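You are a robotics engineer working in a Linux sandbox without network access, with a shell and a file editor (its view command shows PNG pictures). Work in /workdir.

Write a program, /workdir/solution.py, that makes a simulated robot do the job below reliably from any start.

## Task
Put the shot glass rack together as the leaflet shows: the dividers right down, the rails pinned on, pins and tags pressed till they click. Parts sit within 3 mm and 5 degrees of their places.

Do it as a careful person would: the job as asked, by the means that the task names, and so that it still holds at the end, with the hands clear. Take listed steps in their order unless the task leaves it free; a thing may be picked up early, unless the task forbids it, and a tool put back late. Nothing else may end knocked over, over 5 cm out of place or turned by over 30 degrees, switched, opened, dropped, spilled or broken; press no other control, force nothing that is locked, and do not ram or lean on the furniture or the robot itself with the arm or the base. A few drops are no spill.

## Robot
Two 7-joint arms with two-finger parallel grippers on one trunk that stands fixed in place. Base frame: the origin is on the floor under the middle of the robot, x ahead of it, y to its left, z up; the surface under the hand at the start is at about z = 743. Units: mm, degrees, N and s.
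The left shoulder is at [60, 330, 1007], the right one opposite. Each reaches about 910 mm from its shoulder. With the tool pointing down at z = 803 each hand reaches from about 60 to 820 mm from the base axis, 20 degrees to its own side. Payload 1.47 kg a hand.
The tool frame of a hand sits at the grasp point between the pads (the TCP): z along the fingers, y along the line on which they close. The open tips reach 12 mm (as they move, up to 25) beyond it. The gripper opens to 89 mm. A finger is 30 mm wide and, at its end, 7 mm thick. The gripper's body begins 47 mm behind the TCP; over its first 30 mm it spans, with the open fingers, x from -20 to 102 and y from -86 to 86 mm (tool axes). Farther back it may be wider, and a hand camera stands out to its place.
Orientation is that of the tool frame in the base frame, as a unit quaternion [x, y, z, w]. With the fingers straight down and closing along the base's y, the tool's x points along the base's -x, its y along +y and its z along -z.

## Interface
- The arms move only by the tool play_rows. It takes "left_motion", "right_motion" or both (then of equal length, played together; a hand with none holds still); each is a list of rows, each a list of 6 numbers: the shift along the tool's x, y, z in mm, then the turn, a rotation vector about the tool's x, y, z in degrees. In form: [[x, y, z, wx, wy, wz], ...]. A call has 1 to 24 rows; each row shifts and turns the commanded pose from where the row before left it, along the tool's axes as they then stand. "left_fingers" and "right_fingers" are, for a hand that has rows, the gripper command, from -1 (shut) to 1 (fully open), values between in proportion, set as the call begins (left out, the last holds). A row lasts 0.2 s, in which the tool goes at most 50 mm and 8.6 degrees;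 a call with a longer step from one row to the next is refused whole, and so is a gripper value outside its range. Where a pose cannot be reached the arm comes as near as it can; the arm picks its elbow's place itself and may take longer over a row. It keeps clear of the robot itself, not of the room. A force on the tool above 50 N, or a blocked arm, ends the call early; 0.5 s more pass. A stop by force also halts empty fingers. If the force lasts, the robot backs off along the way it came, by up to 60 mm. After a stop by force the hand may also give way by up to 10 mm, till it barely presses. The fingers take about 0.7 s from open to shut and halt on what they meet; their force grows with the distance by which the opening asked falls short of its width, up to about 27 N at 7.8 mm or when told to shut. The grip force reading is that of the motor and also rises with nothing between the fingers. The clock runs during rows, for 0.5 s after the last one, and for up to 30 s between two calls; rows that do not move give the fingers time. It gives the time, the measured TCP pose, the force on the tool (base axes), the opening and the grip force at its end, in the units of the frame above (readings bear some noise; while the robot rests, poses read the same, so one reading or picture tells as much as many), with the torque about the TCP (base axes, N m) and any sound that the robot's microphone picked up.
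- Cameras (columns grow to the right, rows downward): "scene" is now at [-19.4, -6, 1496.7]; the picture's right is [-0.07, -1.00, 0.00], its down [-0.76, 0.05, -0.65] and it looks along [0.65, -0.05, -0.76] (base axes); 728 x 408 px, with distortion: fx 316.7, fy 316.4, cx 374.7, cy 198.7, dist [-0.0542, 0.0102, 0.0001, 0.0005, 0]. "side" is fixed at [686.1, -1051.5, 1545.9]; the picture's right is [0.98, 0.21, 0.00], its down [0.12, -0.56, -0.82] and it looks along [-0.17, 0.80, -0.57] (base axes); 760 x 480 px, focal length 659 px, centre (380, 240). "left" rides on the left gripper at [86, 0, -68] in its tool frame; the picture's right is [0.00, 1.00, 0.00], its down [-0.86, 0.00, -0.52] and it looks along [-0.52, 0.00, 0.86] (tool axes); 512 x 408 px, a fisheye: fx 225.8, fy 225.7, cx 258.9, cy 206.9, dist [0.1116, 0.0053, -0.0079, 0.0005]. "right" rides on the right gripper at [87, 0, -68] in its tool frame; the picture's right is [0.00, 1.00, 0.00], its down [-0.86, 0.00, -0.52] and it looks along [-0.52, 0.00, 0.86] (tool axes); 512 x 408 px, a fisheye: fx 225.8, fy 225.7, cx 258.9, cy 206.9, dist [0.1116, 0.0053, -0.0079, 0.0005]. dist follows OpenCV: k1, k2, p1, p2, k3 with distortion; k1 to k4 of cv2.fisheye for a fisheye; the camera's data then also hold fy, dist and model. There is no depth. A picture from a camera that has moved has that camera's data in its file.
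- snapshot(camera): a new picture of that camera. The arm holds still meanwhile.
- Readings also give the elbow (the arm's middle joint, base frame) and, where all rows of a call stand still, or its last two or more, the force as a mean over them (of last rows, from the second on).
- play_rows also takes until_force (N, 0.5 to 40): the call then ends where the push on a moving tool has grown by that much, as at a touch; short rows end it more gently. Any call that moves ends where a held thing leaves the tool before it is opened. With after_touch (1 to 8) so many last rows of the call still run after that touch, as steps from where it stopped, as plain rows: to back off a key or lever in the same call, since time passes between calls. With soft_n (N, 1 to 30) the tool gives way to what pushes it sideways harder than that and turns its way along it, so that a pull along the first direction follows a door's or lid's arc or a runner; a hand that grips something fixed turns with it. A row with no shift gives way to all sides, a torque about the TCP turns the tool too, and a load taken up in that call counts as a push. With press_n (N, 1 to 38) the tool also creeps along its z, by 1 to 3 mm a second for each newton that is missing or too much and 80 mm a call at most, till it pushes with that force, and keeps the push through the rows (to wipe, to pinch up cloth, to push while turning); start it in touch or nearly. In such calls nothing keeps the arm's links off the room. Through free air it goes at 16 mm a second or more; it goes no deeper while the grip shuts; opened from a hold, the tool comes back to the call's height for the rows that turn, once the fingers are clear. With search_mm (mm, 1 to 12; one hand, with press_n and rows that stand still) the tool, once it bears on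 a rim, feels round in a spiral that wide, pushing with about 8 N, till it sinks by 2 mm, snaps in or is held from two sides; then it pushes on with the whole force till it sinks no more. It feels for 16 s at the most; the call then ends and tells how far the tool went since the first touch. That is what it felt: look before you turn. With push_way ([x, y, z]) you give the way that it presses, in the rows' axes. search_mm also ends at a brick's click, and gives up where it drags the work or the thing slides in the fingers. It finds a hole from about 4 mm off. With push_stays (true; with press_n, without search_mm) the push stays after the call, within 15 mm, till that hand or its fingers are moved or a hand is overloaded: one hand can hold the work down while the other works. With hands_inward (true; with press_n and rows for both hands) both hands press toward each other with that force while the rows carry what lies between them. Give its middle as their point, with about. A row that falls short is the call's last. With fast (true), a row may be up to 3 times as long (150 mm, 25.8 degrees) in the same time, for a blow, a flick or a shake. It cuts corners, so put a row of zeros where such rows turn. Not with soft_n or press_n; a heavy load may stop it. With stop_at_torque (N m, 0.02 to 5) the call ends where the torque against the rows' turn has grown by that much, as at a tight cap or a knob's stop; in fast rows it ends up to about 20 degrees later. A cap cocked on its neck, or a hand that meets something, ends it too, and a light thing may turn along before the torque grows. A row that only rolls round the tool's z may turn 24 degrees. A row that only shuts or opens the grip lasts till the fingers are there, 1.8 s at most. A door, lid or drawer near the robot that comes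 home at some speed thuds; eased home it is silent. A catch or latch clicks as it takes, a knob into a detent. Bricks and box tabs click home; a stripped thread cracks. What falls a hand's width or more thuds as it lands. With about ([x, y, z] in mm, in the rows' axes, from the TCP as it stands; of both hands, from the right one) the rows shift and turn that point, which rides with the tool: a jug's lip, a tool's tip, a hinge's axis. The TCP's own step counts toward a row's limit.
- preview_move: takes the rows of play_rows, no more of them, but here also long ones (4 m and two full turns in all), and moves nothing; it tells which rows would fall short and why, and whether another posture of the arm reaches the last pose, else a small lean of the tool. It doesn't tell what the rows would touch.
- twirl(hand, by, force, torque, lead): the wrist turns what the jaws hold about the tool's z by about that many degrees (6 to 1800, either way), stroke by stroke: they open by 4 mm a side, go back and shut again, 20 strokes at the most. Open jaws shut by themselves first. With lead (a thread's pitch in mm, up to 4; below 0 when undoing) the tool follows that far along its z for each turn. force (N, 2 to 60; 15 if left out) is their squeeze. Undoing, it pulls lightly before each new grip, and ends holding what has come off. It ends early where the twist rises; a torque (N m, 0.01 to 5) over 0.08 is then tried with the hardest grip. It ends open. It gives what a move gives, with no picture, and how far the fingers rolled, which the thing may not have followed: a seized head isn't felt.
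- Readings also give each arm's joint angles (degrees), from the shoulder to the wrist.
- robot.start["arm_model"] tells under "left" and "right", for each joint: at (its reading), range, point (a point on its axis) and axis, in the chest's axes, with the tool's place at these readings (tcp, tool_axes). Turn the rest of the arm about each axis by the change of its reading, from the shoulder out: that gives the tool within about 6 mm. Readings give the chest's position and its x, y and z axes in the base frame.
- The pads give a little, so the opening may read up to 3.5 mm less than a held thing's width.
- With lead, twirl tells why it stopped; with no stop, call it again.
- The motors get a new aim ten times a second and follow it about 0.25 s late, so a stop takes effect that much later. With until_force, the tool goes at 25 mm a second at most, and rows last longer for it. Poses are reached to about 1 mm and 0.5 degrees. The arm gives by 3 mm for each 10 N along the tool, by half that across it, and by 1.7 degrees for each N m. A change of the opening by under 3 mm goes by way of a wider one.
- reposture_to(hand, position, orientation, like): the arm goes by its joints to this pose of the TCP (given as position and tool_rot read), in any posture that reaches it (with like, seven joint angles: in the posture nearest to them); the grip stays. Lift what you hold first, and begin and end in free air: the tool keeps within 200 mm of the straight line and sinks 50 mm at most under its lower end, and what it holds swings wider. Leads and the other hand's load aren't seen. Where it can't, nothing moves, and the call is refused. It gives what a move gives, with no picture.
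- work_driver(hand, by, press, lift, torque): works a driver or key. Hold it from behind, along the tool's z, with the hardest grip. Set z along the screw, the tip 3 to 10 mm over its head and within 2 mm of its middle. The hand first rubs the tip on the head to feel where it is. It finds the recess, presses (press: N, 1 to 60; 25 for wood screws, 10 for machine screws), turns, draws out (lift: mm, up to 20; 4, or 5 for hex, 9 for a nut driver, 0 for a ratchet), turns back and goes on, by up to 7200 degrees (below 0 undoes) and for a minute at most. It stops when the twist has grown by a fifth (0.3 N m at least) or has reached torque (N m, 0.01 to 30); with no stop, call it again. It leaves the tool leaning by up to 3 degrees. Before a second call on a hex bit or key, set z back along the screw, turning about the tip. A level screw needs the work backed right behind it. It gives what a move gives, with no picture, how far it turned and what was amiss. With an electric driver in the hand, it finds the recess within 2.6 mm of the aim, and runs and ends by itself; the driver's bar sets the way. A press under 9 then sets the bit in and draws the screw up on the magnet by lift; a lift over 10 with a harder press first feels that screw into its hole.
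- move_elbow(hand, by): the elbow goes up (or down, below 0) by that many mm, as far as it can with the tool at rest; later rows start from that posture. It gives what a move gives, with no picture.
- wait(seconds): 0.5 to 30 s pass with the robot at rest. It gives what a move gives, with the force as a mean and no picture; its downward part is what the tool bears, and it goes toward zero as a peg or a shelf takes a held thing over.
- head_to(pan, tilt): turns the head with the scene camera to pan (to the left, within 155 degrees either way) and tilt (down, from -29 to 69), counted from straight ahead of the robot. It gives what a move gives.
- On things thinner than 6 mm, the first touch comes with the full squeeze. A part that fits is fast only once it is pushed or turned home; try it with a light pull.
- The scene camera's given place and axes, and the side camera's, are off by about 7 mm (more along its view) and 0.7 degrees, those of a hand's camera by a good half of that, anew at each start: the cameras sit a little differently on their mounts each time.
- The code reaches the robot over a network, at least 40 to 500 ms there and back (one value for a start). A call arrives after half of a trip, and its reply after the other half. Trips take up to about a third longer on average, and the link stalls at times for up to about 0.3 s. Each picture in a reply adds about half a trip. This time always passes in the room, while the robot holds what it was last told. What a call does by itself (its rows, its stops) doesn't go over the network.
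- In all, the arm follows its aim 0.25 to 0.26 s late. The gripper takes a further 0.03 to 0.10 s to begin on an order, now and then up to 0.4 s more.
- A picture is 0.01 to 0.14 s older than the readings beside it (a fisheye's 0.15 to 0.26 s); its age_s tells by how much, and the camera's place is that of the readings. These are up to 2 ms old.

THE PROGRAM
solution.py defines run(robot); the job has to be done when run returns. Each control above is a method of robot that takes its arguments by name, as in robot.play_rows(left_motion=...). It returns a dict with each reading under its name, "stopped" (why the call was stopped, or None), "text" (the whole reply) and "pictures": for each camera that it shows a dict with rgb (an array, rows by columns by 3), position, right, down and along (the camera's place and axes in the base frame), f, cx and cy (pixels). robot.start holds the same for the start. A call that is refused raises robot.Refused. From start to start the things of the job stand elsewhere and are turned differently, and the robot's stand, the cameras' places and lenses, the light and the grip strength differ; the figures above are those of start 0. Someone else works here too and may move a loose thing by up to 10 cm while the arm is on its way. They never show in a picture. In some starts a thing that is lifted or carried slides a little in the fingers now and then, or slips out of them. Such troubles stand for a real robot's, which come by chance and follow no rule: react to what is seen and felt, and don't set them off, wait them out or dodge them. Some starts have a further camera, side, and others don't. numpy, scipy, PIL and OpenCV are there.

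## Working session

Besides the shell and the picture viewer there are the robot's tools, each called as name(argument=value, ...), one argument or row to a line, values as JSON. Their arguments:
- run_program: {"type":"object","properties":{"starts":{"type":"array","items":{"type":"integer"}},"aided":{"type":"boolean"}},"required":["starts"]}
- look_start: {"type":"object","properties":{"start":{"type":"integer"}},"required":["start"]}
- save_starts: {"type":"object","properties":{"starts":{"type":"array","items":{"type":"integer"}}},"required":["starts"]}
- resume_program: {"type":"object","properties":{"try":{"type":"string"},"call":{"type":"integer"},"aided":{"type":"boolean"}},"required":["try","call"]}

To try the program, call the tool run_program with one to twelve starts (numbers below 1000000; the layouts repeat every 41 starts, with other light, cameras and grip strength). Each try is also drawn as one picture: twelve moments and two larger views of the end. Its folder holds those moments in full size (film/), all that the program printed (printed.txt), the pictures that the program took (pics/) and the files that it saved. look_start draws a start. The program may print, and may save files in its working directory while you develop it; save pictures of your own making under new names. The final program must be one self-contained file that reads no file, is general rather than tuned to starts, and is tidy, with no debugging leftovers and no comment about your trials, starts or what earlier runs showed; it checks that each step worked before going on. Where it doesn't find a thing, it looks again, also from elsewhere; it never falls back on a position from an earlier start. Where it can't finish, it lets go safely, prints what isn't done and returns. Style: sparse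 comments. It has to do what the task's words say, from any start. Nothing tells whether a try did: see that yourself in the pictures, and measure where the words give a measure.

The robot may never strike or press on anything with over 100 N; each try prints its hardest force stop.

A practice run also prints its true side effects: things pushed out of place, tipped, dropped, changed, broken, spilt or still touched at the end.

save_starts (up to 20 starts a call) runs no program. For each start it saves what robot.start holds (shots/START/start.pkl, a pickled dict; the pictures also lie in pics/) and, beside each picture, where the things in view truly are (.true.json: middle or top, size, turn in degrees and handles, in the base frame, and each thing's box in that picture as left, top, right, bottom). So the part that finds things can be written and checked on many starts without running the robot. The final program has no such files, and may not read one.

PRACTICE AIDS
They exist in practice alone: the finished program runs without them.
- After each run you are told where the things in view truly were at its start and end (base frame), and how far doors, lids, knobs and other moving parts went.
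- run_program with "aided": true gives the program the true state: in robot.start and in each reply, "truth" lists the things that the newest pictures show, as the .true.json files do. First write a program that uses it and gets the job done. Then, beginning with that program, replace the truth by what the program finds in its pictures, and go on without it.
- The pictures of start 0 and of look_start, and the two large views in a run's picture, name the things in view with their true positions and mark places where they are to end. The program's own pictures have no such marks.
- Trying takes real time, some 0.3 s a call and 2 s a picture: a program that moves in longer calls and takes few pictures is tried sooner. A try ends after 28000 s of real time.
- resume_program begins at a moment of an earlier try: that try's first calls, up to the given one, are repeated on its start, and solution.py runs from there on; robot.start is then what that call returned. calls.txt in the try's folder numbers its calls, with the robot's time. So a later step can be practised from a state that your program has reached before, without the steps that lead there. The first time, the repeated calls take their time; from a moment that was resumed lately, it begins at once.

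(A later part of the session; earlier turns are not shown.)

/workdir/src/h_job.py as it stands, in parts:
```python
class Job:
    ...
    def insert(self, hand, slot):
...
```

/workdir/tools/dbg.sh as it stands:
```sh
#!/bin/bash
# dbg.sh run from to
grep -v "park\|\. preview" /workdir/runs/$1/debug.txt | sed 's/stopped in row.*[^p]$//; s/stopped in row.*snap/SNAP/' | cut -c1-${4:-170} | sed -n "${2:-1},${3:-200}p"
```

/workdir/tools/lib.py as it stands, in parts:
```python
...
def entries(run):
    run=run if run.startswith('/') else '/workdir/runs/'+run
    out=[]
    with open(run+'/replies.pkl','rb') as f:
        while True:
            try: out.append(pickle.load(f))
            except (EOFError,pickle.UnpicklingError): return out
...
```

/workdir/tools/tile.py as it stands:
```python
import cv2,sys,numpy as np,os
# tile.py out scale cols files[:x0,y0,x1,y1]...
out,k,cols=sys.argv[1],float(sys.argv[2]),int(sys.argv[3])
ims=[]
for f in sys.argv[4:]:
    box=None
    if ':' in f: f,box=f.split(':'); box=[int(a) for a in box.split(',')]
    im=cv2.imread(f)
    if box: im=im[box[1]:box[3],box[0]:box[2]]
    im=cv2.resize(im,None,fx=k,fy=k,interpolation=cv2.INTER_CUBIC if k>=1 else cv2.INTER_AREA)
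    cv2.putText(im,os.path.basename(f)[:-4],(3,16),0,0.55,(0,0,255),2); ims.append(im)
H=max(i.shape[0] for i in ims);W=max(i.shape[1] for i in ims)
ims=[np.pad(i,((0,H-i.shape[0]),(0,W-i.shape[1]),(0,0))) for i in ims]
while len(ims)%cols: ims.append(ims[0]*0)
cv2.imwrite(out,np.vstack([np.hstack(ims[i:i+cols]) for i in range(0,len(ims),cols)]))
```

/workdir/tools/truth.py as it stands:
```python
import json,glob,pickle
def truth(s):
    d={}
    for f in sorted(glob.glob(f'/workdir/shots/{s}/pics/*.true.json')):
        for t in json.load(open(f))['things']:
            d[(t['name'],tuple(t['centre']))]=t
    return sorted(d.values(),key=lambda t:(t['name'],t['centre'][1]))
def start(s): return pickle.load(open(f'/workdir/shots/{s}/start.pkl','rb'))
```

View /workdir/view/a.png

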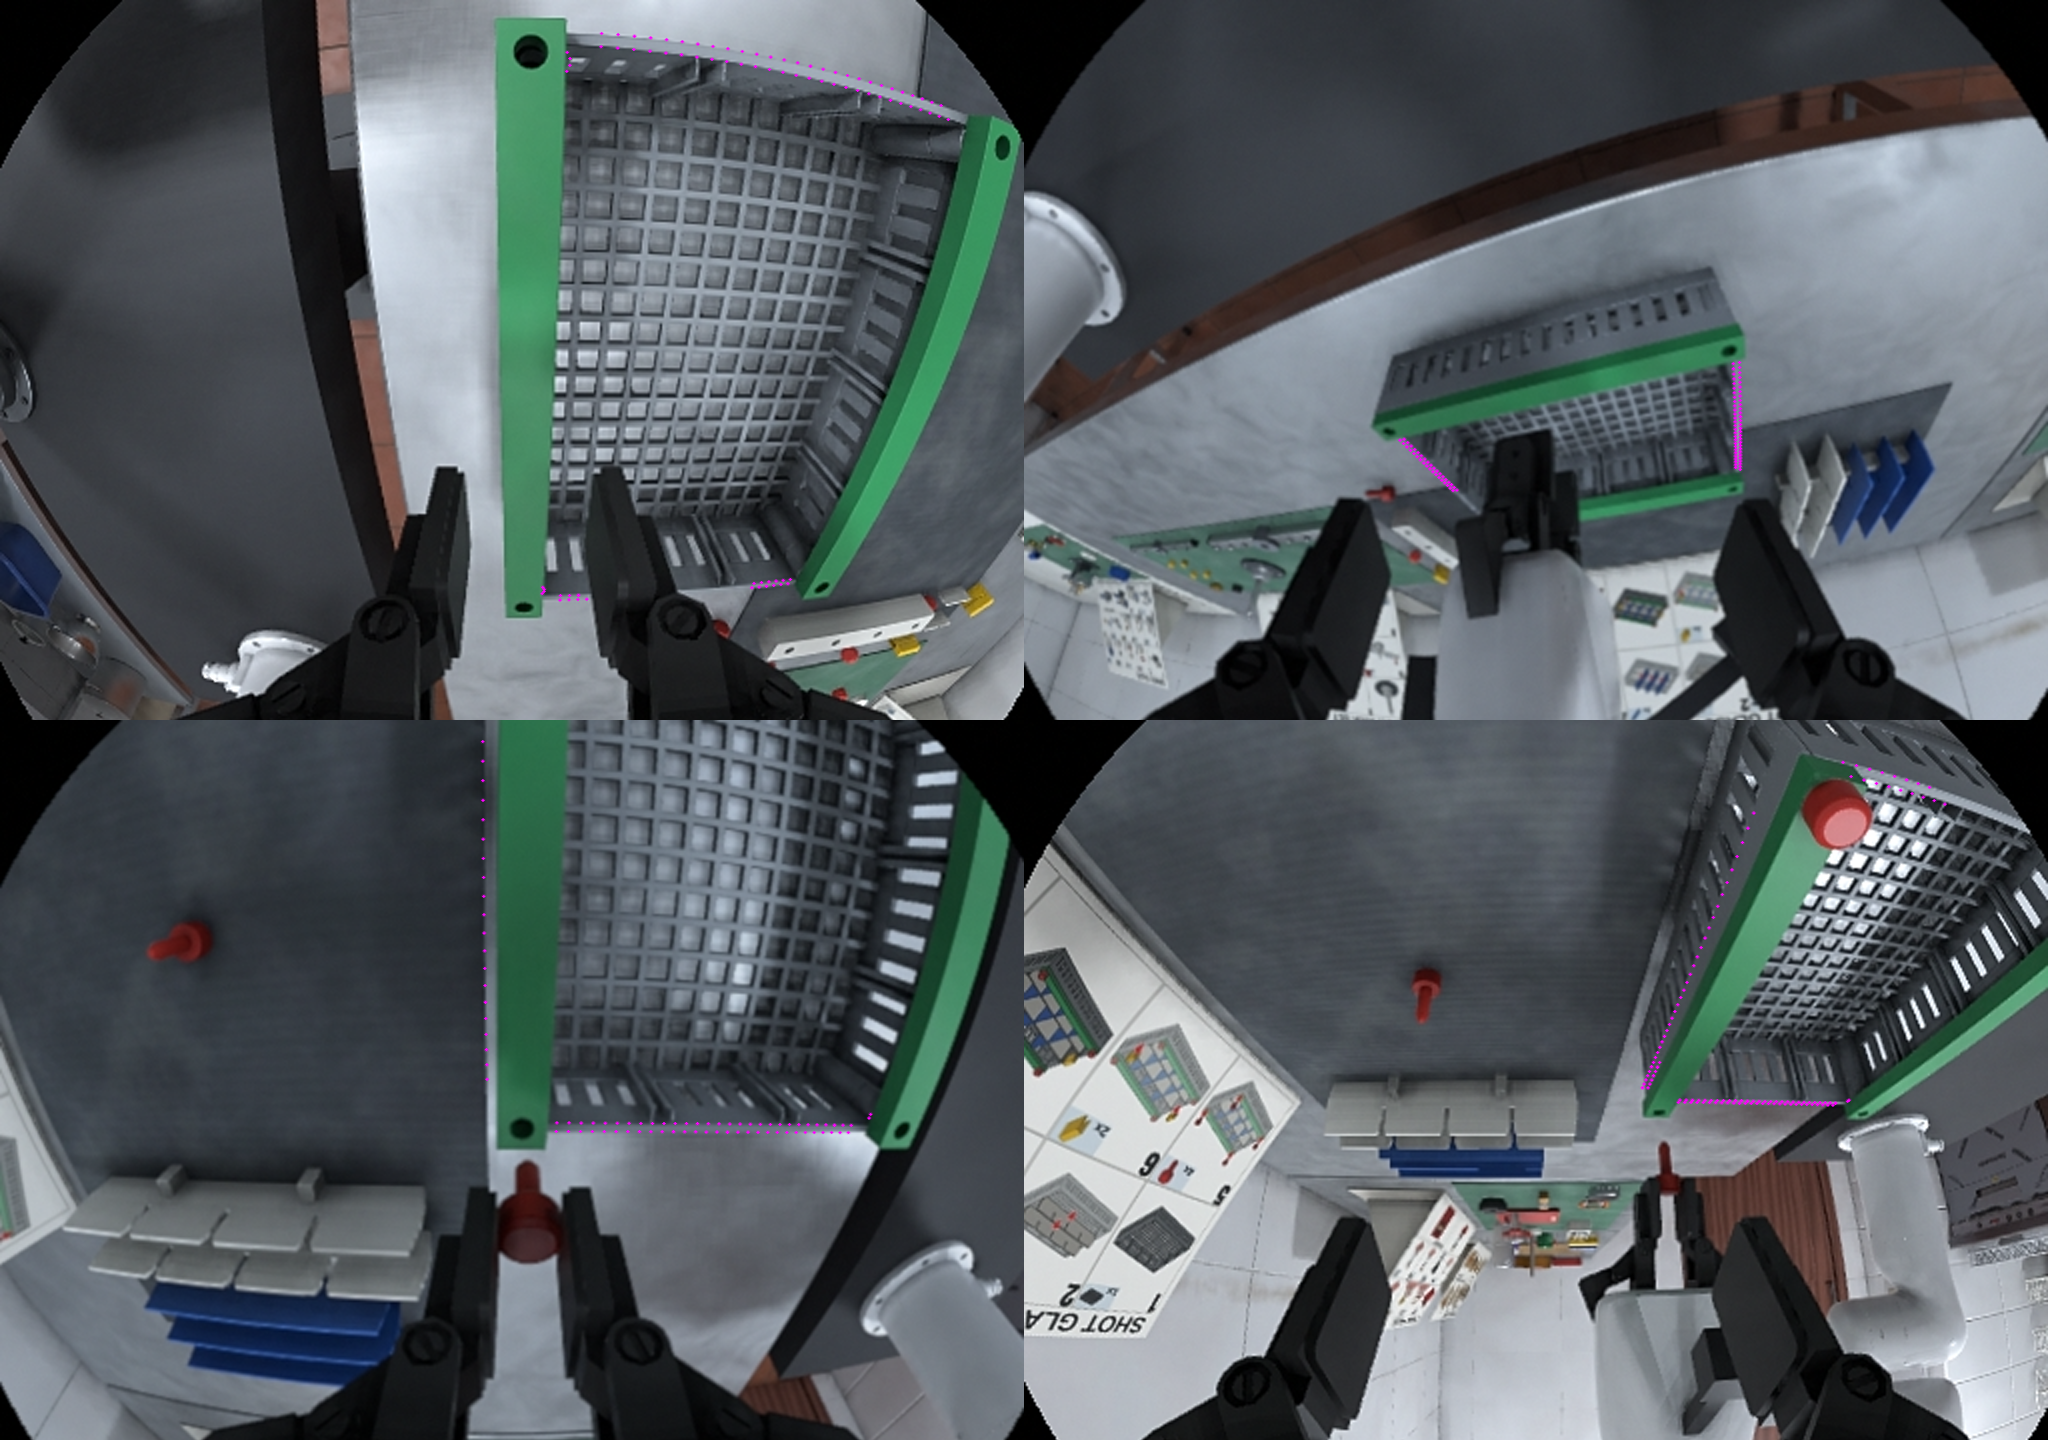

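```bash
cd /workdir && grep -n "PRINT\|FILL 11" runs/011_start0/debug.txt | cut -c1-100; tools/dbg.sh 011_start0 205 275 160
```

```text
61:[#144 p32 238s] PRINT Trying again: the rail does not sit right.
92:[#213 p44 341s] PRINT Trying again: the rail is not in its place.
125:[#272 p55 443s] PRINT Trying again: the pin did not go in.
136:[#286 p57 464s] PRINT Trying again: the pin did not go in.
165:[#344 p67 562s] PRINT Trying again: the pin did not go in.
180:[#368 p71 601s] PRINT Trying again: the pin does not sit right.
195:[#391 p74 647s] PRINT Trying again: the pin did not go in.
209:[#406 p78 673s] PRINT Trying again: the pin did not go in.
237:[#467 p88 780s] PRINT Trying again: the pin did not go in.
248:[#477 p90 795s] PRINT Trying again: the pin did not go in.
265:[#500 p94 827s] FILL 11 tag
281:[#532 p99 884s] PRINT Trying again: the tag does not sit right.
282:[#532 p99 884s] FILL 11 tag
291:[#550 p102 912s] PRINT Trying again: the tag did not go in.
292:[#550 p102 912s] FILL 11 tag
304:[#567 p106 937s] PRINT Trying again: the tag does not sit right.
305:[#567 p106 937s] FILL 11 tag
321:[#593 p111 974s] PRINT Trying again: the tag does not sit right.
336:[#631 p118 1038s] PRINT Trying again: the rack is not in sight.
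344:[#651 p123 1073s] PRINT Trying again: the rack is not in sight.
357:[#686 p130 1127s] PRINT Trying again: the grasp missed the tag.
369:[#717 p136 1181s] PRINT Trying again: the rack is not in sight.
370:[#717 p136 1181s] PRINT The rack is together.
379:[#736 p139 1215s] PRINT END calls 736 pics 139 clock 1215 real 1577 cpu 169
[#426 p82 714s]     recheck pin q0.98 [565.4  53.2 751.1] yaw 88.5 tilt 78.6 | err [-1.  0.  1.] y87 t77 moved [ 0.2  0.1 -0.1  0.  -0.1 -0.3] 0s
[#430 p82 720s]     feel left True rest [ 0.6 -0.  -1. ] F [0.4, 0.0, 0.0]
   . #431 left [553.5, 53.8, 768.3] F [0.0, 0.0, 1.0] gap 24.3 
[#431 p82 723s]     feel left False rest [-0.2 -0.3 -2.6] F [0.0, 0.0, 1.0]
[#435 p82 729s]  picked True gap 8.3
[#435 p82 729s]  pass_on left
[#441 p84 736s]     measure_load pin q0.95 [528.    0.1 865.9] yaw -89.1 tilt 40.4 | err [ 0.  0. -0.] y-6 t38 moved [ 0.5  0.1  0.2  0.8 -0.8  0.1] 0s
[#444 p84 742s]     feel right True rest [-0.6  0.5  1.4] F [0.0, 0.6, 0.1]
[#452 p86 750s]     measure_load pin q0.86 [527.8  -0.  866. ] yaw -89.4 tilt 38.0 | err [-0. -0. -0.] y-6 t38 moved [ 0.2  0.1  0.6 -1.9  2.3 -0. ] 0s
[#459 p88 765s]   watch {'left': (array([ 400., -122.,  953.]), 180), 'right': (array([ 290., -121.,  889.]), -87)}
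[#459 p88 765s]     locate_rack rack q0.80 [367.   -3.1 739.6] yaw 92.6 tilt 0.3 | err [ 5. -0. -0.] y-87 t0 moved [-0.3  0.   0.  -0.  -0.  -0.2] 0s
[#459 p88 765s]     measure_load pin q0.94 [ 288.4 -121.1  854.7] yaw 92.6 tilt 2.9 | err [-1. -0.  1.] y175 t2 moved [ 0.1 -0.1 -0.2  2.3 -0.  -0. ] 0s
[#459 p88 765s]     misplacement rail q0.92 [279.9  -7.3 806.7] yaw 93.9 tilt 0.2 | err [-1.  1.  1.] y94 t0 moved [-0.2  2.6  0.5 -0.3  0.1  1.2] 0s
[#464 p88 773s]     feel right True rest [ 0.3 -1.9 -1. ] F [0.2, 0.3, 0.0]
   . #465 right [287.8, -120.6, 853.1] F [-0.5, 0.1, 0.9] gap 17.3 
[#465 p88 775s]     feel right False rest [ 0.  -0.8 -6.9] F [-0.5, 0.1, 0.9]
   . #466 right [290.5, -117.8, 852.2] F [-0.8, -0.8, 1.6] gap 18.0 
[#466 p88 778s]     feel right False rest [ -2.7  -3.6 -20.4] F [-0.8, -0.8, 1.6]
[#467 p88 780s] PRINT Trying again: the pin did not go in.
[#467 p88 780s] FILL 9 pin
[#471 p90 782s]   watch {'left': (array([ 400., -122.,  954.]), 180), 'right': (array([ 286., -121.,  889.]), -87)}
[#471 p90 782s]     locate_rack rack q0.74 [367.4  -3.1 739.6] yaw 92.6 tilt 0.3 | err [ 5. -0. -0.] y-87 t0 moved [ 0.  -0.4 -0.  -0.  -0.  -0. ] 0s
[#471 p90 782s]     measure_load pin q0.91 [ 285.9 -122.8  854.4] yaw 92.6 tilt 3.9 | err [-0. -1.  0.] y174 t5 moved [-0.4 -0.1 -0.2  2.3 -2.9 -0. ] 0s
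[#471 p90 782s]     misplacement rail q0.92 [280.4  -5.7 806.6] yaw 94.3 tilt 0.3 | err [-1.  0.  1.] y94 t0 moved [ 1.3  2.4  0.5 -0.2  0.2  1.7] 0s
[#473 p90 786s]     feel right True rest [-0.5  0.4 -0.2] F [0.2, -0.2, 0.4]
   . #475 right [288.5, -121.6, 852.3] F [0.1, -0.2, 0.3] gap 18.0 
[#475 p90 790s]     feel right False rest [-1.  -0.3 -6.4] F [0.1, -0.2, 0.3]
   . #476 right [289.0, -119.1, 852.0] F [-0.3, -0.1, 2.1] gap 18.0 
[#476 p90 793s]     feel right False rest [ -1.5  -2.8 -20.5] F [-0.3, -0.1, 2.1]
[#477 p90 795s] PRINT Trying again: the pin did not go in.
[#477 p90 795s] FILL 10 pin
[#489 p92 808s]   watch {'left': (array([378., 149., 953.]), -160), 'right': (array([276., 110., 889.]), -87)}
[#489 p92 808s]     locate_rack rack q0.72 [369.1  -3.1 739.5] yaw 92.6 tilt 0.3 | err [ 7. -0. -0.] y-87 t0 moved [-0.1 -1.6 -0.1 -0.  -0.  -0. ] 0s
[#489 p92 808s]     measure_load pin q0.79 [277.4 109.  854.8] yaw 92.6 tilt 2.2 | err [ 0. -1. -0.] y173 t5 moved [-0.2  0.1 -0.2 -1.1 -2.  -0. ] 0s
[#489 p92 808s]     misplacement rail q0.75 [281.3  -6.4 807.1] yaw 93.7 tilt 0.4 | err [ 0. -0.  1.] y94 t0 moved [ 0.7  3.2  1.  -0.1 -0.3  1.1] 0s
[#493 p92 815s]     feel right True rest [ 0.3  0.5 -1.5] F [0.5, 0.0, 1.1]
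[#495 p92 819s]     feel right True rest [-0.6 -0.2 -3.3] F [0.4, -2.3, 6.5]
   . #496 right [279.0, 108.6, 838.8] F [-0.3, -2.0, 2.0] gap 17.3 SNAP
[#496 p92 824s]     feel right False rest [ 0.  -1.2 -7.4] F [-0.3, -2.0, 2.0]
[#500 p94 827s]     locate_rack rack q0.72 [372.2  -3.7 739.4] yaw 90.9 tilt 0.3 | err [ 6. -1. -1.] y-89 t0 moved [-0.7 -3.1 -0.  -0.  -0.  -1.6] 0s
[#500 p94 827s]     misplacement pin q0.77 [279.4 110.2 807.1] yaw 95.0 tilt 1.1 | err [-1.  0.  1.] y172 t1 moved [ 0.5  6.3  1.6  0.7 -0.3  4.1] 2s
[#500 p94 827s] FILL 11 tag
[#500 p94 827s]  choose tag [ 702.  -332.5  752.3] right FIT w 10 gap 26 aside 0 lean 2 yaw -177 cost 3.6
[#504 p95 838s]     recheck tag q0.86 [ 701.9 -332.9  752.3] yaw 4.0 tilt 2.0 | err [-0. -1.  0.] y92 t0 moved [-0.1 -0.4 -0.   0.1 -0.   1.3] 0s
[#507 p95 844s]     feel right True rest [-0.3 -1.3 -0.3] F [-0.2, 0.0, 0.6]
[#511 p95 850s]  picked True gap 10.7
[#517 p97 857s]   watch {'left': (array([359., -17., 934.]), -80), 'right': (array([ 377., -127.,  861.]), -179)}
[#517 p97 857s]     locate_rack rack q0.74 [372.2  -3.4 739.6] yaw 91.1 tilt 0.3 | err [ 6. -0. -0.] y-89 t0 moved [ 0.3  0.   0.2  0.  -0.   0.1] 0s
[#517 p97 857s]     measure_load tag q0.71 [ 376.8 -127.1  835.9] yaw 0.8 tilt 0.7 | err [-1. -0.  1.] y91 t1 moved [ 0.1 -0.  -1.5 -0.  -0.4 -0.1] 4s
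[#521 p97 868s]     feel right True rest [ 2.1 -0.8 -0.4] F [-0.2, -0.3, 0.1]
   . #522 right [375.4, -125.2, 825.0] F [1.0, -0.2, 1.2] gap 10.1 
[#522 p97 870s]     feel right False rest [-0.3 -0.2 -7.3] F [1.0, -0.2, 1.2]
[#524 p97 873s]  press right
   . #529 right [377.3, -124.0, 835.1] F [0.2, 0.4, 1.2] gap 0.0 
[#529 p97 883s]     feel right False rest [-2.4 -1.4 -5.5] F [0.2, 0.4, 1.2]
[#532 p99 884s]     locate_rack rack q0.71 [372.2  -2.9 739.7] yaw 90.9 tilt 0.3 | err [ 6.  0. -0.] y-89 t0 moved [ 0.5  0.   0.1 -0.  -0.  -0.1] 0s
[#532 p99 884s]     misplacement tag q0.91 [ 375.9 -124.9  798.8] yaw -178.9 tilt 0.4 | err [-0.  0.  1.] y91 t0 moved [-1.4 -0.1  1.7  0.4  0.1  0.2] 0s
[#532 p99 884s] PRINT Trying again: the tag does not sit right.
[#532 p99 884s] FILL 11 tag
[#532 p99 884s]  choose tag [ 375.9 -124.9  798.8] right FIT w 10 gap 26 aside 0 lean 0 yaw -179 cost 2.2
[#535 p100 886s]     recheck tag q0.86 [ 376.  -124.9  798.8] yaw -179.1 tilt 0.5 | err [-0.  0.  1.] y91 t0 moved [ 0.1 -0.1 -0.  -0.1 -0.  -0.2] 0s
[#539 p100 894s]     feel right True rest [ 1.5 -0.3  0.2] F [0.3, -0.1, -0.5]
[#543 p100 900s]  picked True gap 10.4
[#547 p102 901s]   watch {'left': (array([359., -18., 934.]), -80), 'right': (array([ 372., -125.,  862.]), -179)}
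[#547 p102 901s]     locate_rack rack q0.74 [372.2  -2.4 739.9] yaw 91.0 tilt 0.3 | err [ 6. -0. -0.] y-89 t0 moved [ 0.5  0.   0.1 -0.  -0.   0.1] 0s
[#547 p102 901s]     measure_load tag q0.73 [ 372.8 -125.4  836.6] yaw -179.1 tilt 1.2 | err [-0. -0.  2.] y91 t2 moved [-0.3  0.  -1.3 -0.3 -0.6  0.2] 4s
[#549 p102 910s]     feel right True rest [-0.9 -0.7 -2.5] F [0.0, 0.1, 0.0]
[#550 p102 912s] PRINT Trying again: the tag did not go in.
[#550 p102 912s] FILL 11 tag
[#554 p104 913s]   watch {'left': (array([359., -18., 934.]), -80), 'right': (array([ 374., -124.,  861.]), -179)}
[#554 p104 913s]     locate_rack rack q0.76 [372.2  -2.5 739.9] yaw 91.2 tilt 0.3 | err [ 6. -0. -0.] y-89 t0 moved [-0.1 -0.   0.  -0.   0.   0.2] 0s
```

```bash
cd /workdir && tools/dbg.sh 011_start8 1 400 160 | grep -n "PRINT\|FILL" | cut -c1-90 | tr '\n' ';' | sed 's/\[#[0-9]* p[0-9]* [0-9]*s\]//g'; echo; tools/dbg.sh 011_start8 1 400 160 | awk '/FILL 11/{f=1} f' | head -90
```

```text
3: PRINT Trying again: the views of the rack do not agree.;34: FILL 5 rail;46: FILL 6 rail;58: FILL 7 pin;71: PRINT Trying again: the rail is not in its place.;72: FILL 7 pin;83: FILL 8 pin;94: PRINT Trying again: the grasp missed the pin.;95: FILL 8 pin;106: FILL 8 pin;127: FILL 9 pin;138: FILL 9 pin;158: FILL 10 pin;170: FILL 10 pin;189: FILL 11 tag;202: FILL 12 tag;209: PRINT Trying again: the hands find no place to meet.;210: FILL 12 tag;212: PRINT Trying again: the hands find no place to meet.;219: FILL 12 tag;240: PRINT Trying again: the tag does not sit right.;241: FILL 12 tag;257: PRINT Trying again: the tag does not sit right.;258: PRINT The rack is together.;259: PRINT END calls 580 pics 120 clock 1006 real 1248 cpu 155;
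[#448 p97 764s] FILL 11 tag
[#448 p97 764s]  choose tag [ 815.5 -304.3  752.9] right FIT w 10 gap 26 aside 0 lean 15 yaw 57 cost 5.7
[#451 p98 769s]     recheck tag q0.87 [ 815.3 -304.5  752.8] yaw 54.7 tilt 3.7 | err [-1. -2.  1.] y146 t0 moved [-0.2 -0.2 -0.   0.2  0.4 -1.5] 0s
[#454 p98 775s]     feel right True rest [-0.2  0.5  0.4] F [0.1, -0.4, 0.2]
[#458 p98 781s]  picked True gap 10.6
[#466 p100 795s]   watch {'left': (array([343., -20., 937.]), -80), 'right': (array([ 368., -128.,  863.]), -180)}
[#466 p100 795s]     locate_rack rack q0.65 [355.7  -3.2 739.8] yaw 90.5 tilt 0.2 | err [-4. -1. -0.] y90 t0 moved [-0.2  3.7 -0.   0.  -0.1  0.6] 2s
[#466 p100 795s]     measure_load tag q0.77 [ 359.3 -128.5  838.7] yaw 180.0 tilt 1.2 | err [ 0. -1.  1.] y-90 t2 moved [-1.6  0.4 -0.3 -0.3 -0.9  0.2] 4s
[#469 p100 807s]     feel right True rest [-0.   0.1 -0.5] F [0.3, 0.2, 0.1]
   . #470 right [366.2, -125.0, 823.9] F [0.6, 0.0, -1.2] gap 10.0 SNAP
[#470 p100 809s]     feel right False rest [-0.8 -0.  -7.1] F [0.6, 0.0, -1.2]
[#474 p102 813s]     locate_rack rack q0.73 [355.7  -3.5 739.7] yaw 89.8 tilt 0.2 | err [-3. -0. -0.] y90 t0 moved [-0.3  0.  -0.1  0.   0.  -0.8] 0s
[#474 p102 813s]     misplacement tag q0.91 [ 357.9 -125.5  798.2] yaw -179.8 tilt 0.2 | err [-0. -0. -1.] y-89 t0 moved [-2.6 -0.2  1.4 -0.   0.1  0.4] 0s
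[#474 p102 813s] FILL 12 tag
[#474 p102 813s]  choose tag [ 737.9 -344.3  745.6] right PASS w 30 gap 46 aside 0 lean 4 yaw 105 cost 8.9
[#477 p103 818s]     recheck tag q0.89 [ 737.1 -343.7  745.4] yaw 15.7 tilt 88.3 | err [-1. -1.  0.] y-119 t90 moved [-0.8  0.6 -0.1 -0.1 -0.   0.7] 0s
[#480 p103 824s]     feel right True rest [-1.4 -0.8  0.3] F [-0.3, 0.2, 0.2]
[#481 p103 826s]     feel right True rest [ 0.5 -1.  -2.4] F [0.5, -0.5, 2.0]
[#485 p103 833s]  picked True gap 30.4
[#485 p103 833s]  pass_on right
[#485 p103 833s] PRINT Trying again: the hands find no place to meet.
[#485 p103 833s] FILL 12 tag
[#485 p103 833s]  pass_on right
[#485 p103 833s] PRINT Trying again: the hands find no place to meet.
[#485 p103 833s]  lay_aside right
[#489 p103 841s]     feel right True rest [-1.1  2.6 -0.6] F [0.3, 1.0, -0.3]
   . #490 right [594.7, -22.0, 769.9] F [-0.5, 0.1, -0.1] gap 30.4 
[#490 p103 843s]     feel right False rest [ -2.2   0.6 -13.3] F [-0.5, 0.1, -0.1]
[#501 p106 858s]   search tag 1 2s
[#501 p106 858s]       tag q0.96 [590.  -11.4 748.7] yaw 14.2 tilt 88.3 | err [-0. -0.  1.] y-75 t90
[#501 p106 858s] FILL 12 tag
[#501 p106 858s]  choose tag [590.  -11.4 748.7] right PASS w 30 gap 46 aside 0 lean 0 yaw 104 cost 7.9
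[#505 p107 870s]     recheck tag q0.91 [590.2 -11.4 748.6] yaw 14.2 tilt 88.5 | err [ 0. -0.  1.] y-75 t90 moved [ 0.2  0.1 -0.1 -0.1 -0.  -0.1] 0s
[#507 p107 874s]     feel right True rest [ 0.5 -0.1  0.1] F [0.4, 0.2, 0.1]
[#508 p107 877s]     feel right True rest [-0.5  0.6 -2.2] F [0.7, -0.4, 2.5]
[#512 p107 884s]  picked True gap 30.1
[#512 p107 884s]  pass_on right
[#518 p109 890s]     measure_load tag q0.72 [528.6  -0.5 863.9] yaw -0.1 tilt 43.8 | err [-0. -1. -1.] y90 t46 moved [ 1.2  0.1  0.   0.2 -0.4 -0.2] 5s
[#521 p109 901s]     feel left True rest [-1.6 -0.8  0.1] F [0.5, -0.4, 0.6]
[#530 p111 911s]     measure_load tag q0.85 [528.7   0.6 866.7] yaw -1.5 tilt 45.3 | err [-0. -0.  1.] y90 t45 moved [ 0.3  1.1 -2.4 -1.8 -1.   1. ] 2s
[#536 p113 919s]   watch {'left': (array([356., 120., 862.]), -179), 'right': (array([340.,  11., 936.]), 80)}
[#536 p113 919s]     locate_rack rack q0.54 [355.7  -4.1 739.6] yaw 90.3 tilt 0.2 | err [-3. -1. -0.] y90 t0 moved [-0.6 -0.  -0.1  0.   0.   0.6] 2s
[#536 p113 919s]     measure_load tag q0.77 [356.8 119.4 836. ] yaw 0.6 tilt 1.3 | err [-0. -1.  1.] y90 t1 moved [-0.5 -0.4 -0.2  0.3  1.  -1.1] 4s
[#540 p113 932s]     feel left True rest [-0.1  0.2 -0.6] F [-0.3, 1.4, -1.0]
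   . #541 left [354.9, 117.6, 825.5] F [-0.1, 0.3, 0.2] gap 10.4 
[#541 p113 934s]     feel left False rest [ 0.5  0.4 -6. ] F [-0.1, 0.3, 0.2]
[#543 p113 938s]  press left
   . #547 left [356.1, 117.0, 835.4] F [-0.5, 0.4, 1.0] gap 0.0 
[#547 p113 946s]     feel left False rest [-1.   0.7 -5.3] F [-0.5, 0.4, 1.0]
[#550 p115 948s]     locate_rack rack q0.56 [355.7  -4.8 739.5] yaw 90.1 tilt 0.2 | err [-3. -1. -0.] y90 t0 moved [-0.7  0.  -0.1  0.   0.  -0.2] 2s
[#550 p115 948s]     misplacement tag q0.90 [354.8 117.8 797.9] yaw -179.7 tilt 0.2 | err [-0. -1. -0.] y91 t0 moved [ 0.8 -0.7  0.5 -0.1  0.1  0.2] 0s
[#550 p115 948s] PRINT Trying again: the tag does not sit right.
[#550 p115 948s] FILL 12 tag
[#550 p115 948s]  choose tag [354.8 117.8 797.9] left FIT w 10 gap 26 aside 0 lean 0 yaw -180 cost 2.2
[#553 p116 953s]     recheck tag q0.87 [354.5 117.8 797.9] yaw -179.1 tilt 0.1 | err [-1. -1. -0.] y91 t0 moved [-0.3 -0.   0.  -0.1  0.   0.6] 0s
[#555 p116 958s]     feel left True rest [-1.5  0.7  0.6] F [-0.5, 0.5, -0.3]
[#559 p116 964s]  picked True gap 10.0
[#563 p118 966s]   watch {'left': (array([357., 117., 862.]), -180), 'right': (array([340.,  11., 936.]), 80)}
[#563 p118 966s]     locate_rack rack q0.59 [355.7  -6.  739.5] yaw 90.3 tilt 0.2 | err [-3. -1. -1.] y90 t0 moved [-1.2 -0.  -0.1  0.   0.   0.3] 2s
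[#563 p118 966s]     measure_load tag q0.65 [354.7 117.1 836.3] yaw -179.8 tilt 0.9 | err [-0.  0.  0.] y90 t0 moved [-0.6  0.2 -0.5 -0.2  0.7  0.1] 3s
[#565 p118 975s]     feel left True rest [-0.1  0.5  0.6] F [0.3, 1.0, -1.0]
   . #566 left [358.4, 115.7, 823.5] F [-0.6, -0.9, 0.6] gap 10.0 
[#566 p118 978s]     feel left False rest [-0.4  0.3 -5.5] F [-0.6, -0.9, 0.6]
[#568 p118 981s]  press left
   . #572 left [355.3, 115.0, 835.3] F [-0.6, 0.3, 1.5] gap 0.0 
[#572 p118 990s]     feel left False rest [-0.2  0.8 -5.4] F [-0.6, 0.3, 1.5]
[#575 p120 992s]     locate_rack rack q0.59 [355.7  -7.1 739.4] yaw 90.3 tilt 0.1 | err [-3. -1. -1.] y90 t0 moved [-1.2  0.  -0.1  0.   0.  -0. ] 2s
[#575 p120 992s]     misplacement tag q0.91 [355.6 114.9 797.8] yaw -179.5 tilt 0.1 | err [-0. -1. -0.] y90 t0 moved [-0.5 -0.2  0.7  0.   0.2  0.2] 0s
[#575 p120 992s] PRINT Trying again: the tag does not sit right.
[#575 p120 992s] PRINT The rack is together.
[#580 p120 1006s] PRINT END calls 580 pics 120 clock 1006 real 1248 cpu 155
```

```bash
cd /workdir && for s in 0 3 12; do grep "locate_rack" runs/010_start$s/debug.txt | sed 's/.*q\(0\.[0-9]*\).*err \(\[[^]]*\]\).*/\1\2/; s/[ .]\+/ /g; s/^0 /./' | tr '\n' ' '; echo; echo; done; for s in 3 12 5 22; do echo "== $s"; tools/dbg.sh 011_start$s 1 400 165 | grep -B9 "PRINT Try" | grep -v "watch\|FILL"; done
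```

```text
.35[ -3 -90 -1 ] .83[-1 0 -0 ] .83[-0 0 0 ] .79[-0 0 -0 ] .81[-1 0 -0 ] .78[-1 0 -0 ] .84[-0 0 -0 ] .83[-1 -0 -0 ] .85[-1 -0 -0 ] .85[-0 -0 -0 ] .82[-1 -0 -0 ] .82[ 0 -0 -0 ] .89[-0 -1 -0 ] .92[-0 -0 -0 ] .84[ 0 -0 0 ] .85[ 0 -0 0 ] .85[ 0 -0 0 ] .84[ 0 -0 0 ] .82[-0 0 -0 ] .82[-1 -0 -0 ] 

.81[-0 1 -0 ] .79[-1 0 -0 ] .80[-1 1 -0 ] .82[-1 -0 -1 ] .86[-1 -0 -0 ] .83[-1 -0 -0 ] .86[-0 -0 -0 ] .86[-0 -0 0 ] .84[-0 -0 0 ] .85[-0 -0 0 ] .93[-0 0 0 ] .92[-0 0 -0 ] .82[-0 -0 -0 ] .87[-0 -0 -0 ] .93[-0 0 -0 ] .91[-0 0 -0 ] .88[-2 0 -0 ] .83[-2 0 -0 ] 

.78[-0 -1 -0 ] .80[-1 -0 -0 ] .87[-1 -0 -0 ] .84[-1 -0 -0 ] .83[-1 -1 -0 ] .82[-1 -1 -0 ] .83[-0 -1 -0 ] .84[-1 -1 -0 ] .81[-1 -1 -0 ] .83[ 0 -2 -0 ] .88[-0 -1 -0 ] .80[-0 -1 -0 ] .75[-0 -1 0 ] .80[-0 -1 0 ] .90[ 0 -1 -0 ] .90[-1 -1 -0 ] .90[-2 -1 -0 ] .67[-1 -1 -0 ] .70[-1 -0 -0 ] .77[-0 -1 -0 ] .78[-0 -1 -0 ] .82[ 0 -1 -0 ] .79[-0 -1 0 ] .78[-0 -1 0 ] .80[-0 -1 0 ] .84[ 0 -1 -0 ] .85[-0 -1 -1 ] .82[ 0 -1 -0 ] .84[ 0 -1 -0 ] .83[ 0 -1 -0 ] .83[ 0 -1 -0 ] .83[ 0 -1 -0 ] .84[ 0 -1 -0 ] .82[ 0 -1 -0 ] .77[ 0 -2 -0 ] 

== 3
[#105 p25 211s]     feel right False rest [-0.5 -0.8 -4.5] F [-0.4, 0.4, 0.1]
[#109 p27 215s]     locate_rack rack q0.79 [359.4  -0.4 740.3] yaw 89.8 tilt 0.1 | err [-1.  1.  0.] y90 t0 moved [ 0.   0.1  0.   0.  -0.   0. ] 0s
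[#109 p27 215s]     misplacement rail q0.94 [444.8   0.3 806.8] yaw 89.7 tilt 0.5 | err [-1.  0.  1.] y-90 t0 moved [ 1.1 -0.2  0.7  0.4  0.  -0.1] 0s
[#109 p27 215s]  choose rail [ 626.8 -220.6  750.1] right FIT w 19 gap 29 aside 0 lean 0 yaw -176 cost 5.0
[#112 p28 221s]     recheck rail q0.96 [ 626.2 -220.7  750. ] yaw 4.2 tilt 0.5 | err [-1.  0.  1.] y4 t0 moved [-0.7 -0.1 -0.2  0.  -0.3 -0.1] 0s
[#115 p28 227s]     feel right True rest [-3.   1.3  0.6] F [0.1, -0.5, 0.1]
[#126 p31 241s]   search rail 1 1s
[#126 p31 241s]       rail q0.96 [ 626.8 -221.   749.3] yaw 4.3 tilt 0.1 | err [-0.  0.  0.] y4 t0
[#126 p31 241s] PRINT Trying again: the grasp missed the rail.
--
[#332 p70 607s]     feel left False rest [-1.   0.7 -7.7] F [-1.0, 0.2, -1.4]
[#336 p72 610s]     locate_rack rack q0.89 [358.8  -2.8 739.9] yaw 90.2 tilt 0.1 | err [-1.  0. -0.] y90 t0 moved [-0.2  0.   0.   0.  -0.   0. ] 0s
[#336 p72 610s]     misplacement pin q0.85 [274.5 111.4 806. ] yaw 90.2 tilt 0.2 | err [-0.  0. -0.] y146 t1 moved [-0.6 -1.   0.5  0.1 -0.1  0. ] 0s
[#336 p72 610s]  choose tag [ 799.4 -313.7  753.2] right FIT w 10 gap 26 aside 0 lean 15 yaw 170 cost 5.1
[#339 p73 616s]     recheck tag q0.90 [ 799.8 -313.6  753.2] yaw -9.6 tilt 2.5 | err [-1. -1.  1.] y-99 t0 moved [ 0.5  0.1 -0.   0.1 -0.   0.2] 0s
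[#344 p73 625s]     feel right True rest [-0.2  0.1  1. ] F [0.2, -0.3, 0.7]
[#348 p73 631s]  picked True gap 10.4
   . #350 right [534.4, -200.4, 856.9] F [1.8, 1.0, 0.5] gap 0.1 
[#350 p73 634s] PRINT Trying again: the tag slipped from the right hand.
== 12
[#272 p61 560s]     measure_load pin q0.96 [529.7   0.1 864.7] yaw 90.2 tilt 44.2 | err [-0. -1.  1.] y177 t44 moved [-0.   0.6 -0.  -0.1 -0.1 -0.7] 0s
[#274 p61 566s]     feel left True rest [-1.2 -0.2  0.2] F [-0.6, 0.2, 0.0]
[#281 p63 574s]     measure_load pin q0.80 [529.5   0.  864.3] yaw 90.1 tilt 44.3 | err [-1. -1.  0.] y177 t44 moved [-0.3  0.1  0.4 -1.9  0.1  0. ] 0s
[#288 p65 586s]     locate_rack rack q0.71 [333.1  78.3 739.8] yaw 89.1 tilt 0.1 | err [ 0. -1. -0.] y89 t0 moved [ 0.   0.  -0.2  0.   0.  -0.1] 0s
[#288 p65 586s]     measure_load pin q0.81 [249.2 194.1 854.4] yaw -90.9 tilt 2.5 | err [ 0. -1. -1.] y-5 t1 moved [-0.7 -0.1 -0.1  1.6 -1.4  0. ] 0s
[#288 p65 586s]     misplacement rail q0.74 [247.5  79.1 806.7] yaw 89.6 tilt 0.3 | err [-1. -1.  1.] y90 t0 moved [-0.6  0.6  0.9  0.2  0.1  0.5] 0s
   . #291 left [249.0, 193.6, 860.3] F [0.3, 0.0, -1.2] gap 17.6 
[#291 p65 593s]     feel left False rest [-0.8  1.1 -4.7] F [0.3, 0.0, -1.2]
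[#292 p65 595s] PRINT Trying again: the pin did not go in.
== 5
[#120 p28 257s]     feel right True rest [-0.3  0.9 -0.3] F [0.7, -0.6, 0.5]
[#124 p28 264s]  picked True gap 18.8
[#135 p30 286s]     locate_rack rack q0.75 [409.7   0.4 740.2] yaw 90.1 tilt 0.1 | err [-1. -1.  0.] y-90 t0 moved [-0.4  1.3 -0.  -0.   0.  -0.1] 0s
[#135 p30 286s]     measure_load rail q0.90 [327.1   4.7 829.2] yaw -90.3 tilt 0.6 | err [ 0. -0.  0.] y90 t1 moved [ 0.8  0.  -0.4  0.1  0.   0.2] 0s
   . #138 right [324.4, -0.6, 829.4] F [-0.1, 0.5, -0.7] gap 18.8 
[#138 p30 293s]     feel right False rest [ 0.4  0.4 -3.8] F [-0.1, 0.5, -0.7]
[#142 p32 297s]     locate_rack rack q0.77 [413.3   0.  740. ] yaw 90.1 tilt 0.2 | err [ 2. -1.  0.] y-90 t0 moved [-0.3 -3.6 -0.1  0.   0.1  0.1] 1s
[#142 p32 297s]     misplacement rail q0.95 [324.1  -0.1 806.5] yaw 90.2 tilt 0.0 | err [-1. -1.  0.] y90 t0 moved [-0.1  4.4  0.2 -0.2 -0.2  0.1] 0s
[#142 p32 297s] PRINT Trying again: the rail does not sit right.
--
[#147 p33 307s]     feel right True rest [ 1.   0.  -1.5] F [-1.1, 0.2, 0.1]
[#151 p33 314s]  picked True gap 18.4
[#159 p35 320s]     locate_rack rack q0.77 [410.    0.3 739.9] yaw 90.1 tilt 0.2 | err [-1. -1. -0.] y-90 t0 moved [ 0.3  3.3 -0.1 -0.  -0.  -0. ] 0s
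[#159 p35 320s]     measure_load rail q0.90 [327.7   0.3 830.9] yaw 89.9 tilt 0.6 | err [-0. -1. -0.] y90 t1 moved [ 0.  -0.3  0.   0.2 -0.   0.1] 0s
   . #161 right [328.0, 1.2, 831.3] F [-0.5, 0.3, 0.7] gap 18.4 
[#161 p35 326s]     feel right False rest [-2.5 -0.7 -4.2] F [-0.5, 0.3, 0.7]
[#165 p37 329s]     locate_rack rack q0.77 [418.3   0.2 739.6] yaw 90.1 tilt 0.3 | err [ 7. -1. -0.] y-90 t0 moved [-0.1 -8.4 -0.3  0.2 -0.1  0.1] 1s
[#165 p37 329s]     misplacement rail q0.96 [327.4   0.9 806.3] yaw 90.3 tilt 2.3 | err [-1. -0.  0.] y90 t0 moved [ 0.8  6.3  0.1 -2.7 -0.1  0.1] 2s
[#165 p37 329s] PRINT Trying again: the rail does not sit right.
--
[#313 p63 619s]     measure_load pin q0.92 [580.7   1.9 883.6] yaw 63.6 tilt 52.3 | err [-0. -0.  1.] y177 t52 moved [ 0.9 -0.1  0.2  0.3 -1.  -0.1] 0s
[#316 p63 626s]     feel left True rest [0.8 0.9 1.8] F [0.9, -0.7, 0.0]
[#323 p65 635s]     measure_load pin q0.84 [580.2   1.7 883.8] yaw 62.7 tilt 52.5 | err [-1. -0.  1.] y177 t52 moved [-0.1 -0.   0.   1.  -0.7 -0. ] 0s
[#333 p67 660s]     locate_rack rack q0.85 [412.1   0.1 738.4] yaw 90.7 tilt 0.3 | err [-4.  0. -2.] y-89 t0 moved [-0.5  0.8 -0.  -0.   0.  -0.2] 0s
[#333 p67 660s]     measure_load pin q0.80 [ 328.4 -116.8  852.8] yaw -119.0 tilt 2.1 | err [ 0.  0. -0.] y-33 t2 moved [0.6 0.1 0.  0.3 1.9 0. ] 0s
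[#333 p67 660s]     misplacement rail q0.69 [329.6   0.1 803.7] yaw 90.1 tilt 0.8 | err [-3.  0. -2.] y-89 t0 moved [ 1.  -2.2 -1.2  0.3 -0.5 -0.6] 0s
   . #339 left [330.2, -115.0, 864.6] F [0.3, -0.3, 0.3] gap 17.8 
[#339 p67 671s]     feel left False rest [  0.3  -0.1 -10. ] F [0.3, -0.3, 0.3]
[#340 p67 673s] PRINT Trying again: the pin did not go in.
[#346 p69 682s]     locate_rack rack q0.82 [412.1  -0.1 738.7] yaw 90.7 tilt 0.3 | err [-4. -0. -1.] y-89 t0 moved [-0.2  0.   0.2 -0.   0.  -0. ] 0s
[#346 p69 682s]     measure_load pin q0.85 [ 328.2 -115.6  854.4] yaw -89.2 tilt 2.6 | err [-1.  0.  0.] y-3 t2 moved [-0.   0.1  0.1 -2.1 -1.   0. ] 0s
[#346 p69 682s]     misplacement rail q0.68 [331.4  -0.8 805.4] yaw 90.0 tilt 0.8 | err [-2.  0. -1.] y-89 t0 moved [ 0.2 -4.   0.3  0.4 -0.5 -0.7] 0s
   . #349 left [330.8, -115.5, 864.7] F [0.4, 0.0, 0.7] gap 17.8 
[#349 p69 689s]     feel left False rest [ 0.6  0.1 -9.7] F [0.4, 0.0, 0.7]
[#350 p69 691s] PRINT Trying again: the pin did not go in.
== 22
[#78 p22 150s]  picked True gap 4.1
[#81 p22 156s]     feel left True rest [ 1.  -0.8 -0.9] F [1.1, -0.1, -3.1]
   . #82 left [362.3, 122.1, 796.3] F [0.7, -0.3, -1.7] gap 4.1 
[#82 p22 159s]     feel left False rest [ -0.3  -0.1 -14.5] F [0.7, -0.3, -1.7]
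[#84 p22 163s]  choose rail [ 611.9 -118.9  749.2] right FIT w 19 gap 35 aside 0 lean 0 yaw 164 cost 3.3
[#87 p23 168s]     recheck rail q0.94 [ 611.2 -118.8  749. ] yaw 164.1 tilt 0.2 | err [0. 0. 0.] y164 t0 moved [-0.7  0.1 -0.2 -0.1 -0.3 -0. ] 0s
[#89 p23 174s]     feel right True rest [ 0.4 -0.4  0.2] F [-0.7, 0.7, -0.3]
   . #93 right [611.3, -118.6, 837.6] F [-0.8, -0.1, -0.1] gap 0.2 
[#93 p23 181s] PRINT Trying again: the rail slipped from the right hand.
--
[#160 p37 302s]     recheck pin q0.92 [ 559.9 -264.7  763.8] yaw -0.0 tilt 0.0 | err [1. 0. 1.] y-90 t0 moved [-0.4 -0.1 -0.1  0.   0.  -0. ] 0s
[#162 p37 307s]     feel right True rest [ 0.7  0.4 -0. ] F [-0.1, 0.8, -0.1]
[#166 p37 314s]  picked True gap 18.1
[#172 p39 322s]     locate_rack rack q0.75 [360.9   0.4 740. ] yaw 90.0 tilt 0.0 | err [1. 0. 0.] y-90 t0 moved [-0.1  0.  -0.   0.  -0.  -0. ] 0s
[#172 p39 322s]     measure_load pin q0.77 [ 445.  -112.4  854.5] yaw -90.1 tilt 3.7 | err [-0. -0.  1.] y-163 t0 moved [ 0.1 -0.2 -0.6  0.1 -3.5  0.5] 4s
[#172 p39 322s]     misplacement rail q0.68 [445.8   1.6 806.8] yaw 90.3 tilt 0.4 | err [1. 1. 1.] y-90 t0 moved [1.1 0.1 0.8 0.4 0.1 0.2] 3s
   . #175 right [446.1, -111.8, 857.6] F [-0.4, -0.2, -0.9] gap 18.1 
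[#175 p39 336s]     feel right False rest [ 0.1  0.2 -2.5] F [-0.4, -0.2, -0.9]
[#176 p39 338s] PRINT Trying again: the pin did not go in.
--
[#230 p52 439s]     locate_rack rack q0.71 [355.6  -0.3 739.5] yaw 91.1 tilt 0.2 | err [-2. -0. -0.] y-89 t0 moved [-1.2 -0.  -0.  -0.   0.   0.8] 0s
[#230 p52 439s]     misplacement pin q0.82 [440.5 116.3 804.5] yaw 91.1 tilt 0.3 | err [-0.  1. -2.] y-45 t0 moved [-0.2 -2.  -0.2  0.3 -0.1  0. ] 0s
[#230 p52 439s]  choose pin [ 686.4 -289.1  752.8] right PASS w 8 gap 24 aside 0 lean 0 yaw -180 cost 8.8
[#233 p53 446s]     recheck pin q0.95 [ 686.3 -289.1  752.7] yaw -89.1 tilt 90.8 | err [ 1. -0.  1.] y-90 t90 moved [-0.2  0.  -0.  -0.   0.   0.6] 0s
[#235 p53 451s]     feel right True rest [1.2 0.2 0.1] F [0.1, -0.4, 0.0]
[#239 p53 458s]  picked True gap 7.8
[#239 p53 458s]  pass_on right
   . #241 right [585.9, -110.5, 860.0] F [-0.4, 1.1, 0.0] gap 0.0 
[#241 p53 462s] PRINT Trying again: the pin slipped from the right hand.
```

```bash
cd /workdir && cat > /tmp/v.py <<'E'
exec(open('/workdir/tools/lib.py').read())
import collections
for run in sorted(glob.glob('/workdir/runs/01[01]*')):
    n=0; out=[]
    for name,args,d in entries(run)[1:]:
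        n+='refused' not in d
        if d.get('heard'): out.append((n,name[:4],d['heard']))
    print(run[-8:],out)
E
python3 /tmp/v.py;  tools/dbg.sh 011_start8 83 106 165; tools/dbg.sh 011_start8 1 6 165
```

```text
0_start0 [(434, 'play', 'snap')]
_start12 [(311, 'play', 'snap'), (343, 'play', 'snap'), (390, 'play', 'snap'), (543, 'play', 'thud'), (595, 'play', 'snap')]
0_start3 [(323, 'play', 'snap'), (493, 'play', 'thud')]
1_start0 [(225, 'play', 'snap'), (496, 'play', 'snap')]
_start12 [(183, 'play', 'snap'), (209, 'play', 'snap'), (252, 'play', 'snap'), (301, 'play', 'snap'), (325, 'play', 'snap'), (382, 'play', 'snap')]
_start22 [(186, 'play', 'snap'), (226, 'play', 'snap'), (305, 'play', 'snap'), (364, 'play', 'snap'), (388, 'play', 'snap'), (465, 'play', 'snap')]
1_start3 [(181, 'play', 'snap'), (220, 'play', 'snap'), (262, 'play', 'snap'), (332, 'play', 'snap'), (376, 'play', 'snap'), (462, 'play', 'snap')]
1_start5 [(243, 'play', 'snap'), (287, 'play', 'snap'), (391, 'play', 'snap'), (466, 'play', 'snap'), (544, 'play', 'snap'), (622, 'play', 'snap')]
1_start8 [(215, 'play', 'snap'), (306, 'play', 'snap'), (377, 'play', 'snap'), (444, 'play', 'snap'), (470, 'play', 'snap')]
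[#219 p53 371s] FILL 8 pin
[#219 p53 371s]  choose pin [ 556.9 -235.8  755.2] right MOVE w 18 gap 34 aside 0 lean 30 yaw 89 cost 10.8
[#223 p54 380s]     recheck pin q0.88 [ 557.3 -242.3  753.8] yaw -177.3 tilt 60.7 | err [ -1. -10.   4.] y-3 t77 moved [ 0.4 -6.5 -1.4 -1.1  0.6  3.2] 1s
[#223 p54 380s]  picked False gap 34.4
[#223 p54 380s]  choose pin [ 557.3 -242.3  753.8] right MOVE w 18 gap 34 aside 0 lean 15 yaw 92 cost 10.9
[#226 p55 384s]     recheck pin q0.85 [ 557.2 -238.4  753.9] yaw -178.5 tilt 60.8 | err [-1. -6.  4.] y-3 t77 moved [-0.   3.9  0.1 -0.   0.  -1.3] 0s
[#228 p55 389s]     feel right True rest [0.6 0.6 0.2] F [-0.5, -0.3, -0.4]
[#243 p58 412s]   search pin 3 3s
[#243 p58 412s]       pin q0.97 [ 559.9 -232.9  750.8] yaw 174.4 tilt 76.7 | err [-0. -1.  1.] y-3 t77
[#243 p58 412s]       pin q0.93 [ 518.4 -291.9  752.7] yaw 77.4 tilt 90.2 | err [-1. -1.  1.] y76 t90
[#243 p58 412s]       pin q0.83 [ 601.8 -288.8  752.1] yaw -83.8 tilt 89.2 | err [-0. -1.  0.] y-82 t90
[#243 p58 412s] PRINT Trying again: the grasp missed the pin.
[#243 p58 412s] FILL 8 pin
[#243 p58 412s]  choose pin [ 559.9 -232.9  750.8] right MOVE w 18 gap 34 aside 0 lean 0 yaw 85 cost 10.4
[#247 p59 426s]     recheck pin q0.92 [ 559.6 -232.9  750.8] yaw 174.1 tilt 76.8 | err [-0. -1.  1.] y-3 t77 moved [-0.3 -0.  -0.  -0.   0.  -0.3] 0s
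[#249 p59 430s]     feel right True rest [-0.2  0.6 -0.9] F [0.5, -0.1, 0.1]
[#253 p59 437s]  picked True gap 17.8
[#253 p59 437s]  lay_aside right
[#256 p59 442s]     feel right True rest [-0.6 -0.4  1.4] F [-0.2, 0.2, 0.5]
   . #257 right [591.8, 11.6, 776.2] F [-1.0, 0.1, 0.0] gap 17.8 
[#257 p59 444s]     feel right False rest [ -1.3  -0.4 -14.5] F [-1.0, 0.1, 0.0]
[#268 p62 460s]   search pin 1 1s
[#268 p62 460s]       pin q0.95 [589.5 -10.5 750.8] yaw 176.3 tilt 77.4 | err [-0. -1.  1.] y-2 t77
[#268 p62 460s] FILL 8 pin
[#11 p3 10s]   search rack 1 1s
[#11 p3 10s]       rack q0.88 [580.1  12.  742.8] yaw 76.8 tilt 0.6 | err [-4.  3. -0.] y77 t0
[#35 p10 43s] PRINT Trying again: the views of the rack do not agree.
[#47 p13 64s]   search rack 1 1s
[#47 p13 64s]       rack q0.88 [583.6   9.  742.8] yaw 77.0 tilt 0.1 | err [-0. -0. -0.] y77 t0
[#72 p20 98s] calibrated [583.6   8.6 743. ] yaw 77.1 tilt 0.0 [array([-4.3, -0.1,  1.9, -0.8,  0.3, -0.2]), array([-0.3,  2.7, -6.8, -0.2,  0.4, -0.2])]
```

```bash
cd /workdir && python3 - <<'E'
import sys; sys.path.insert(0,'tools')
from truth import truth
for s in (0,5,12,13,17,25,33):
    print(s,[(t['name'],t['centre'],t.get('size')) for t in truth(s) if 'leaf' in t['name'] or 'sheet' in t['name'] or 'card' in t['name']])
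E
python3 tools/tile.py view/a.png 1 2 shots/13/pics/000_scene.png shots/17/pics/000_scene.png shots/25/pics/000_scene.png shots/12/pics/000_scene.png
```

```text
0 []
5 []
12 []
13 []
17 []
25 []
33 []
```

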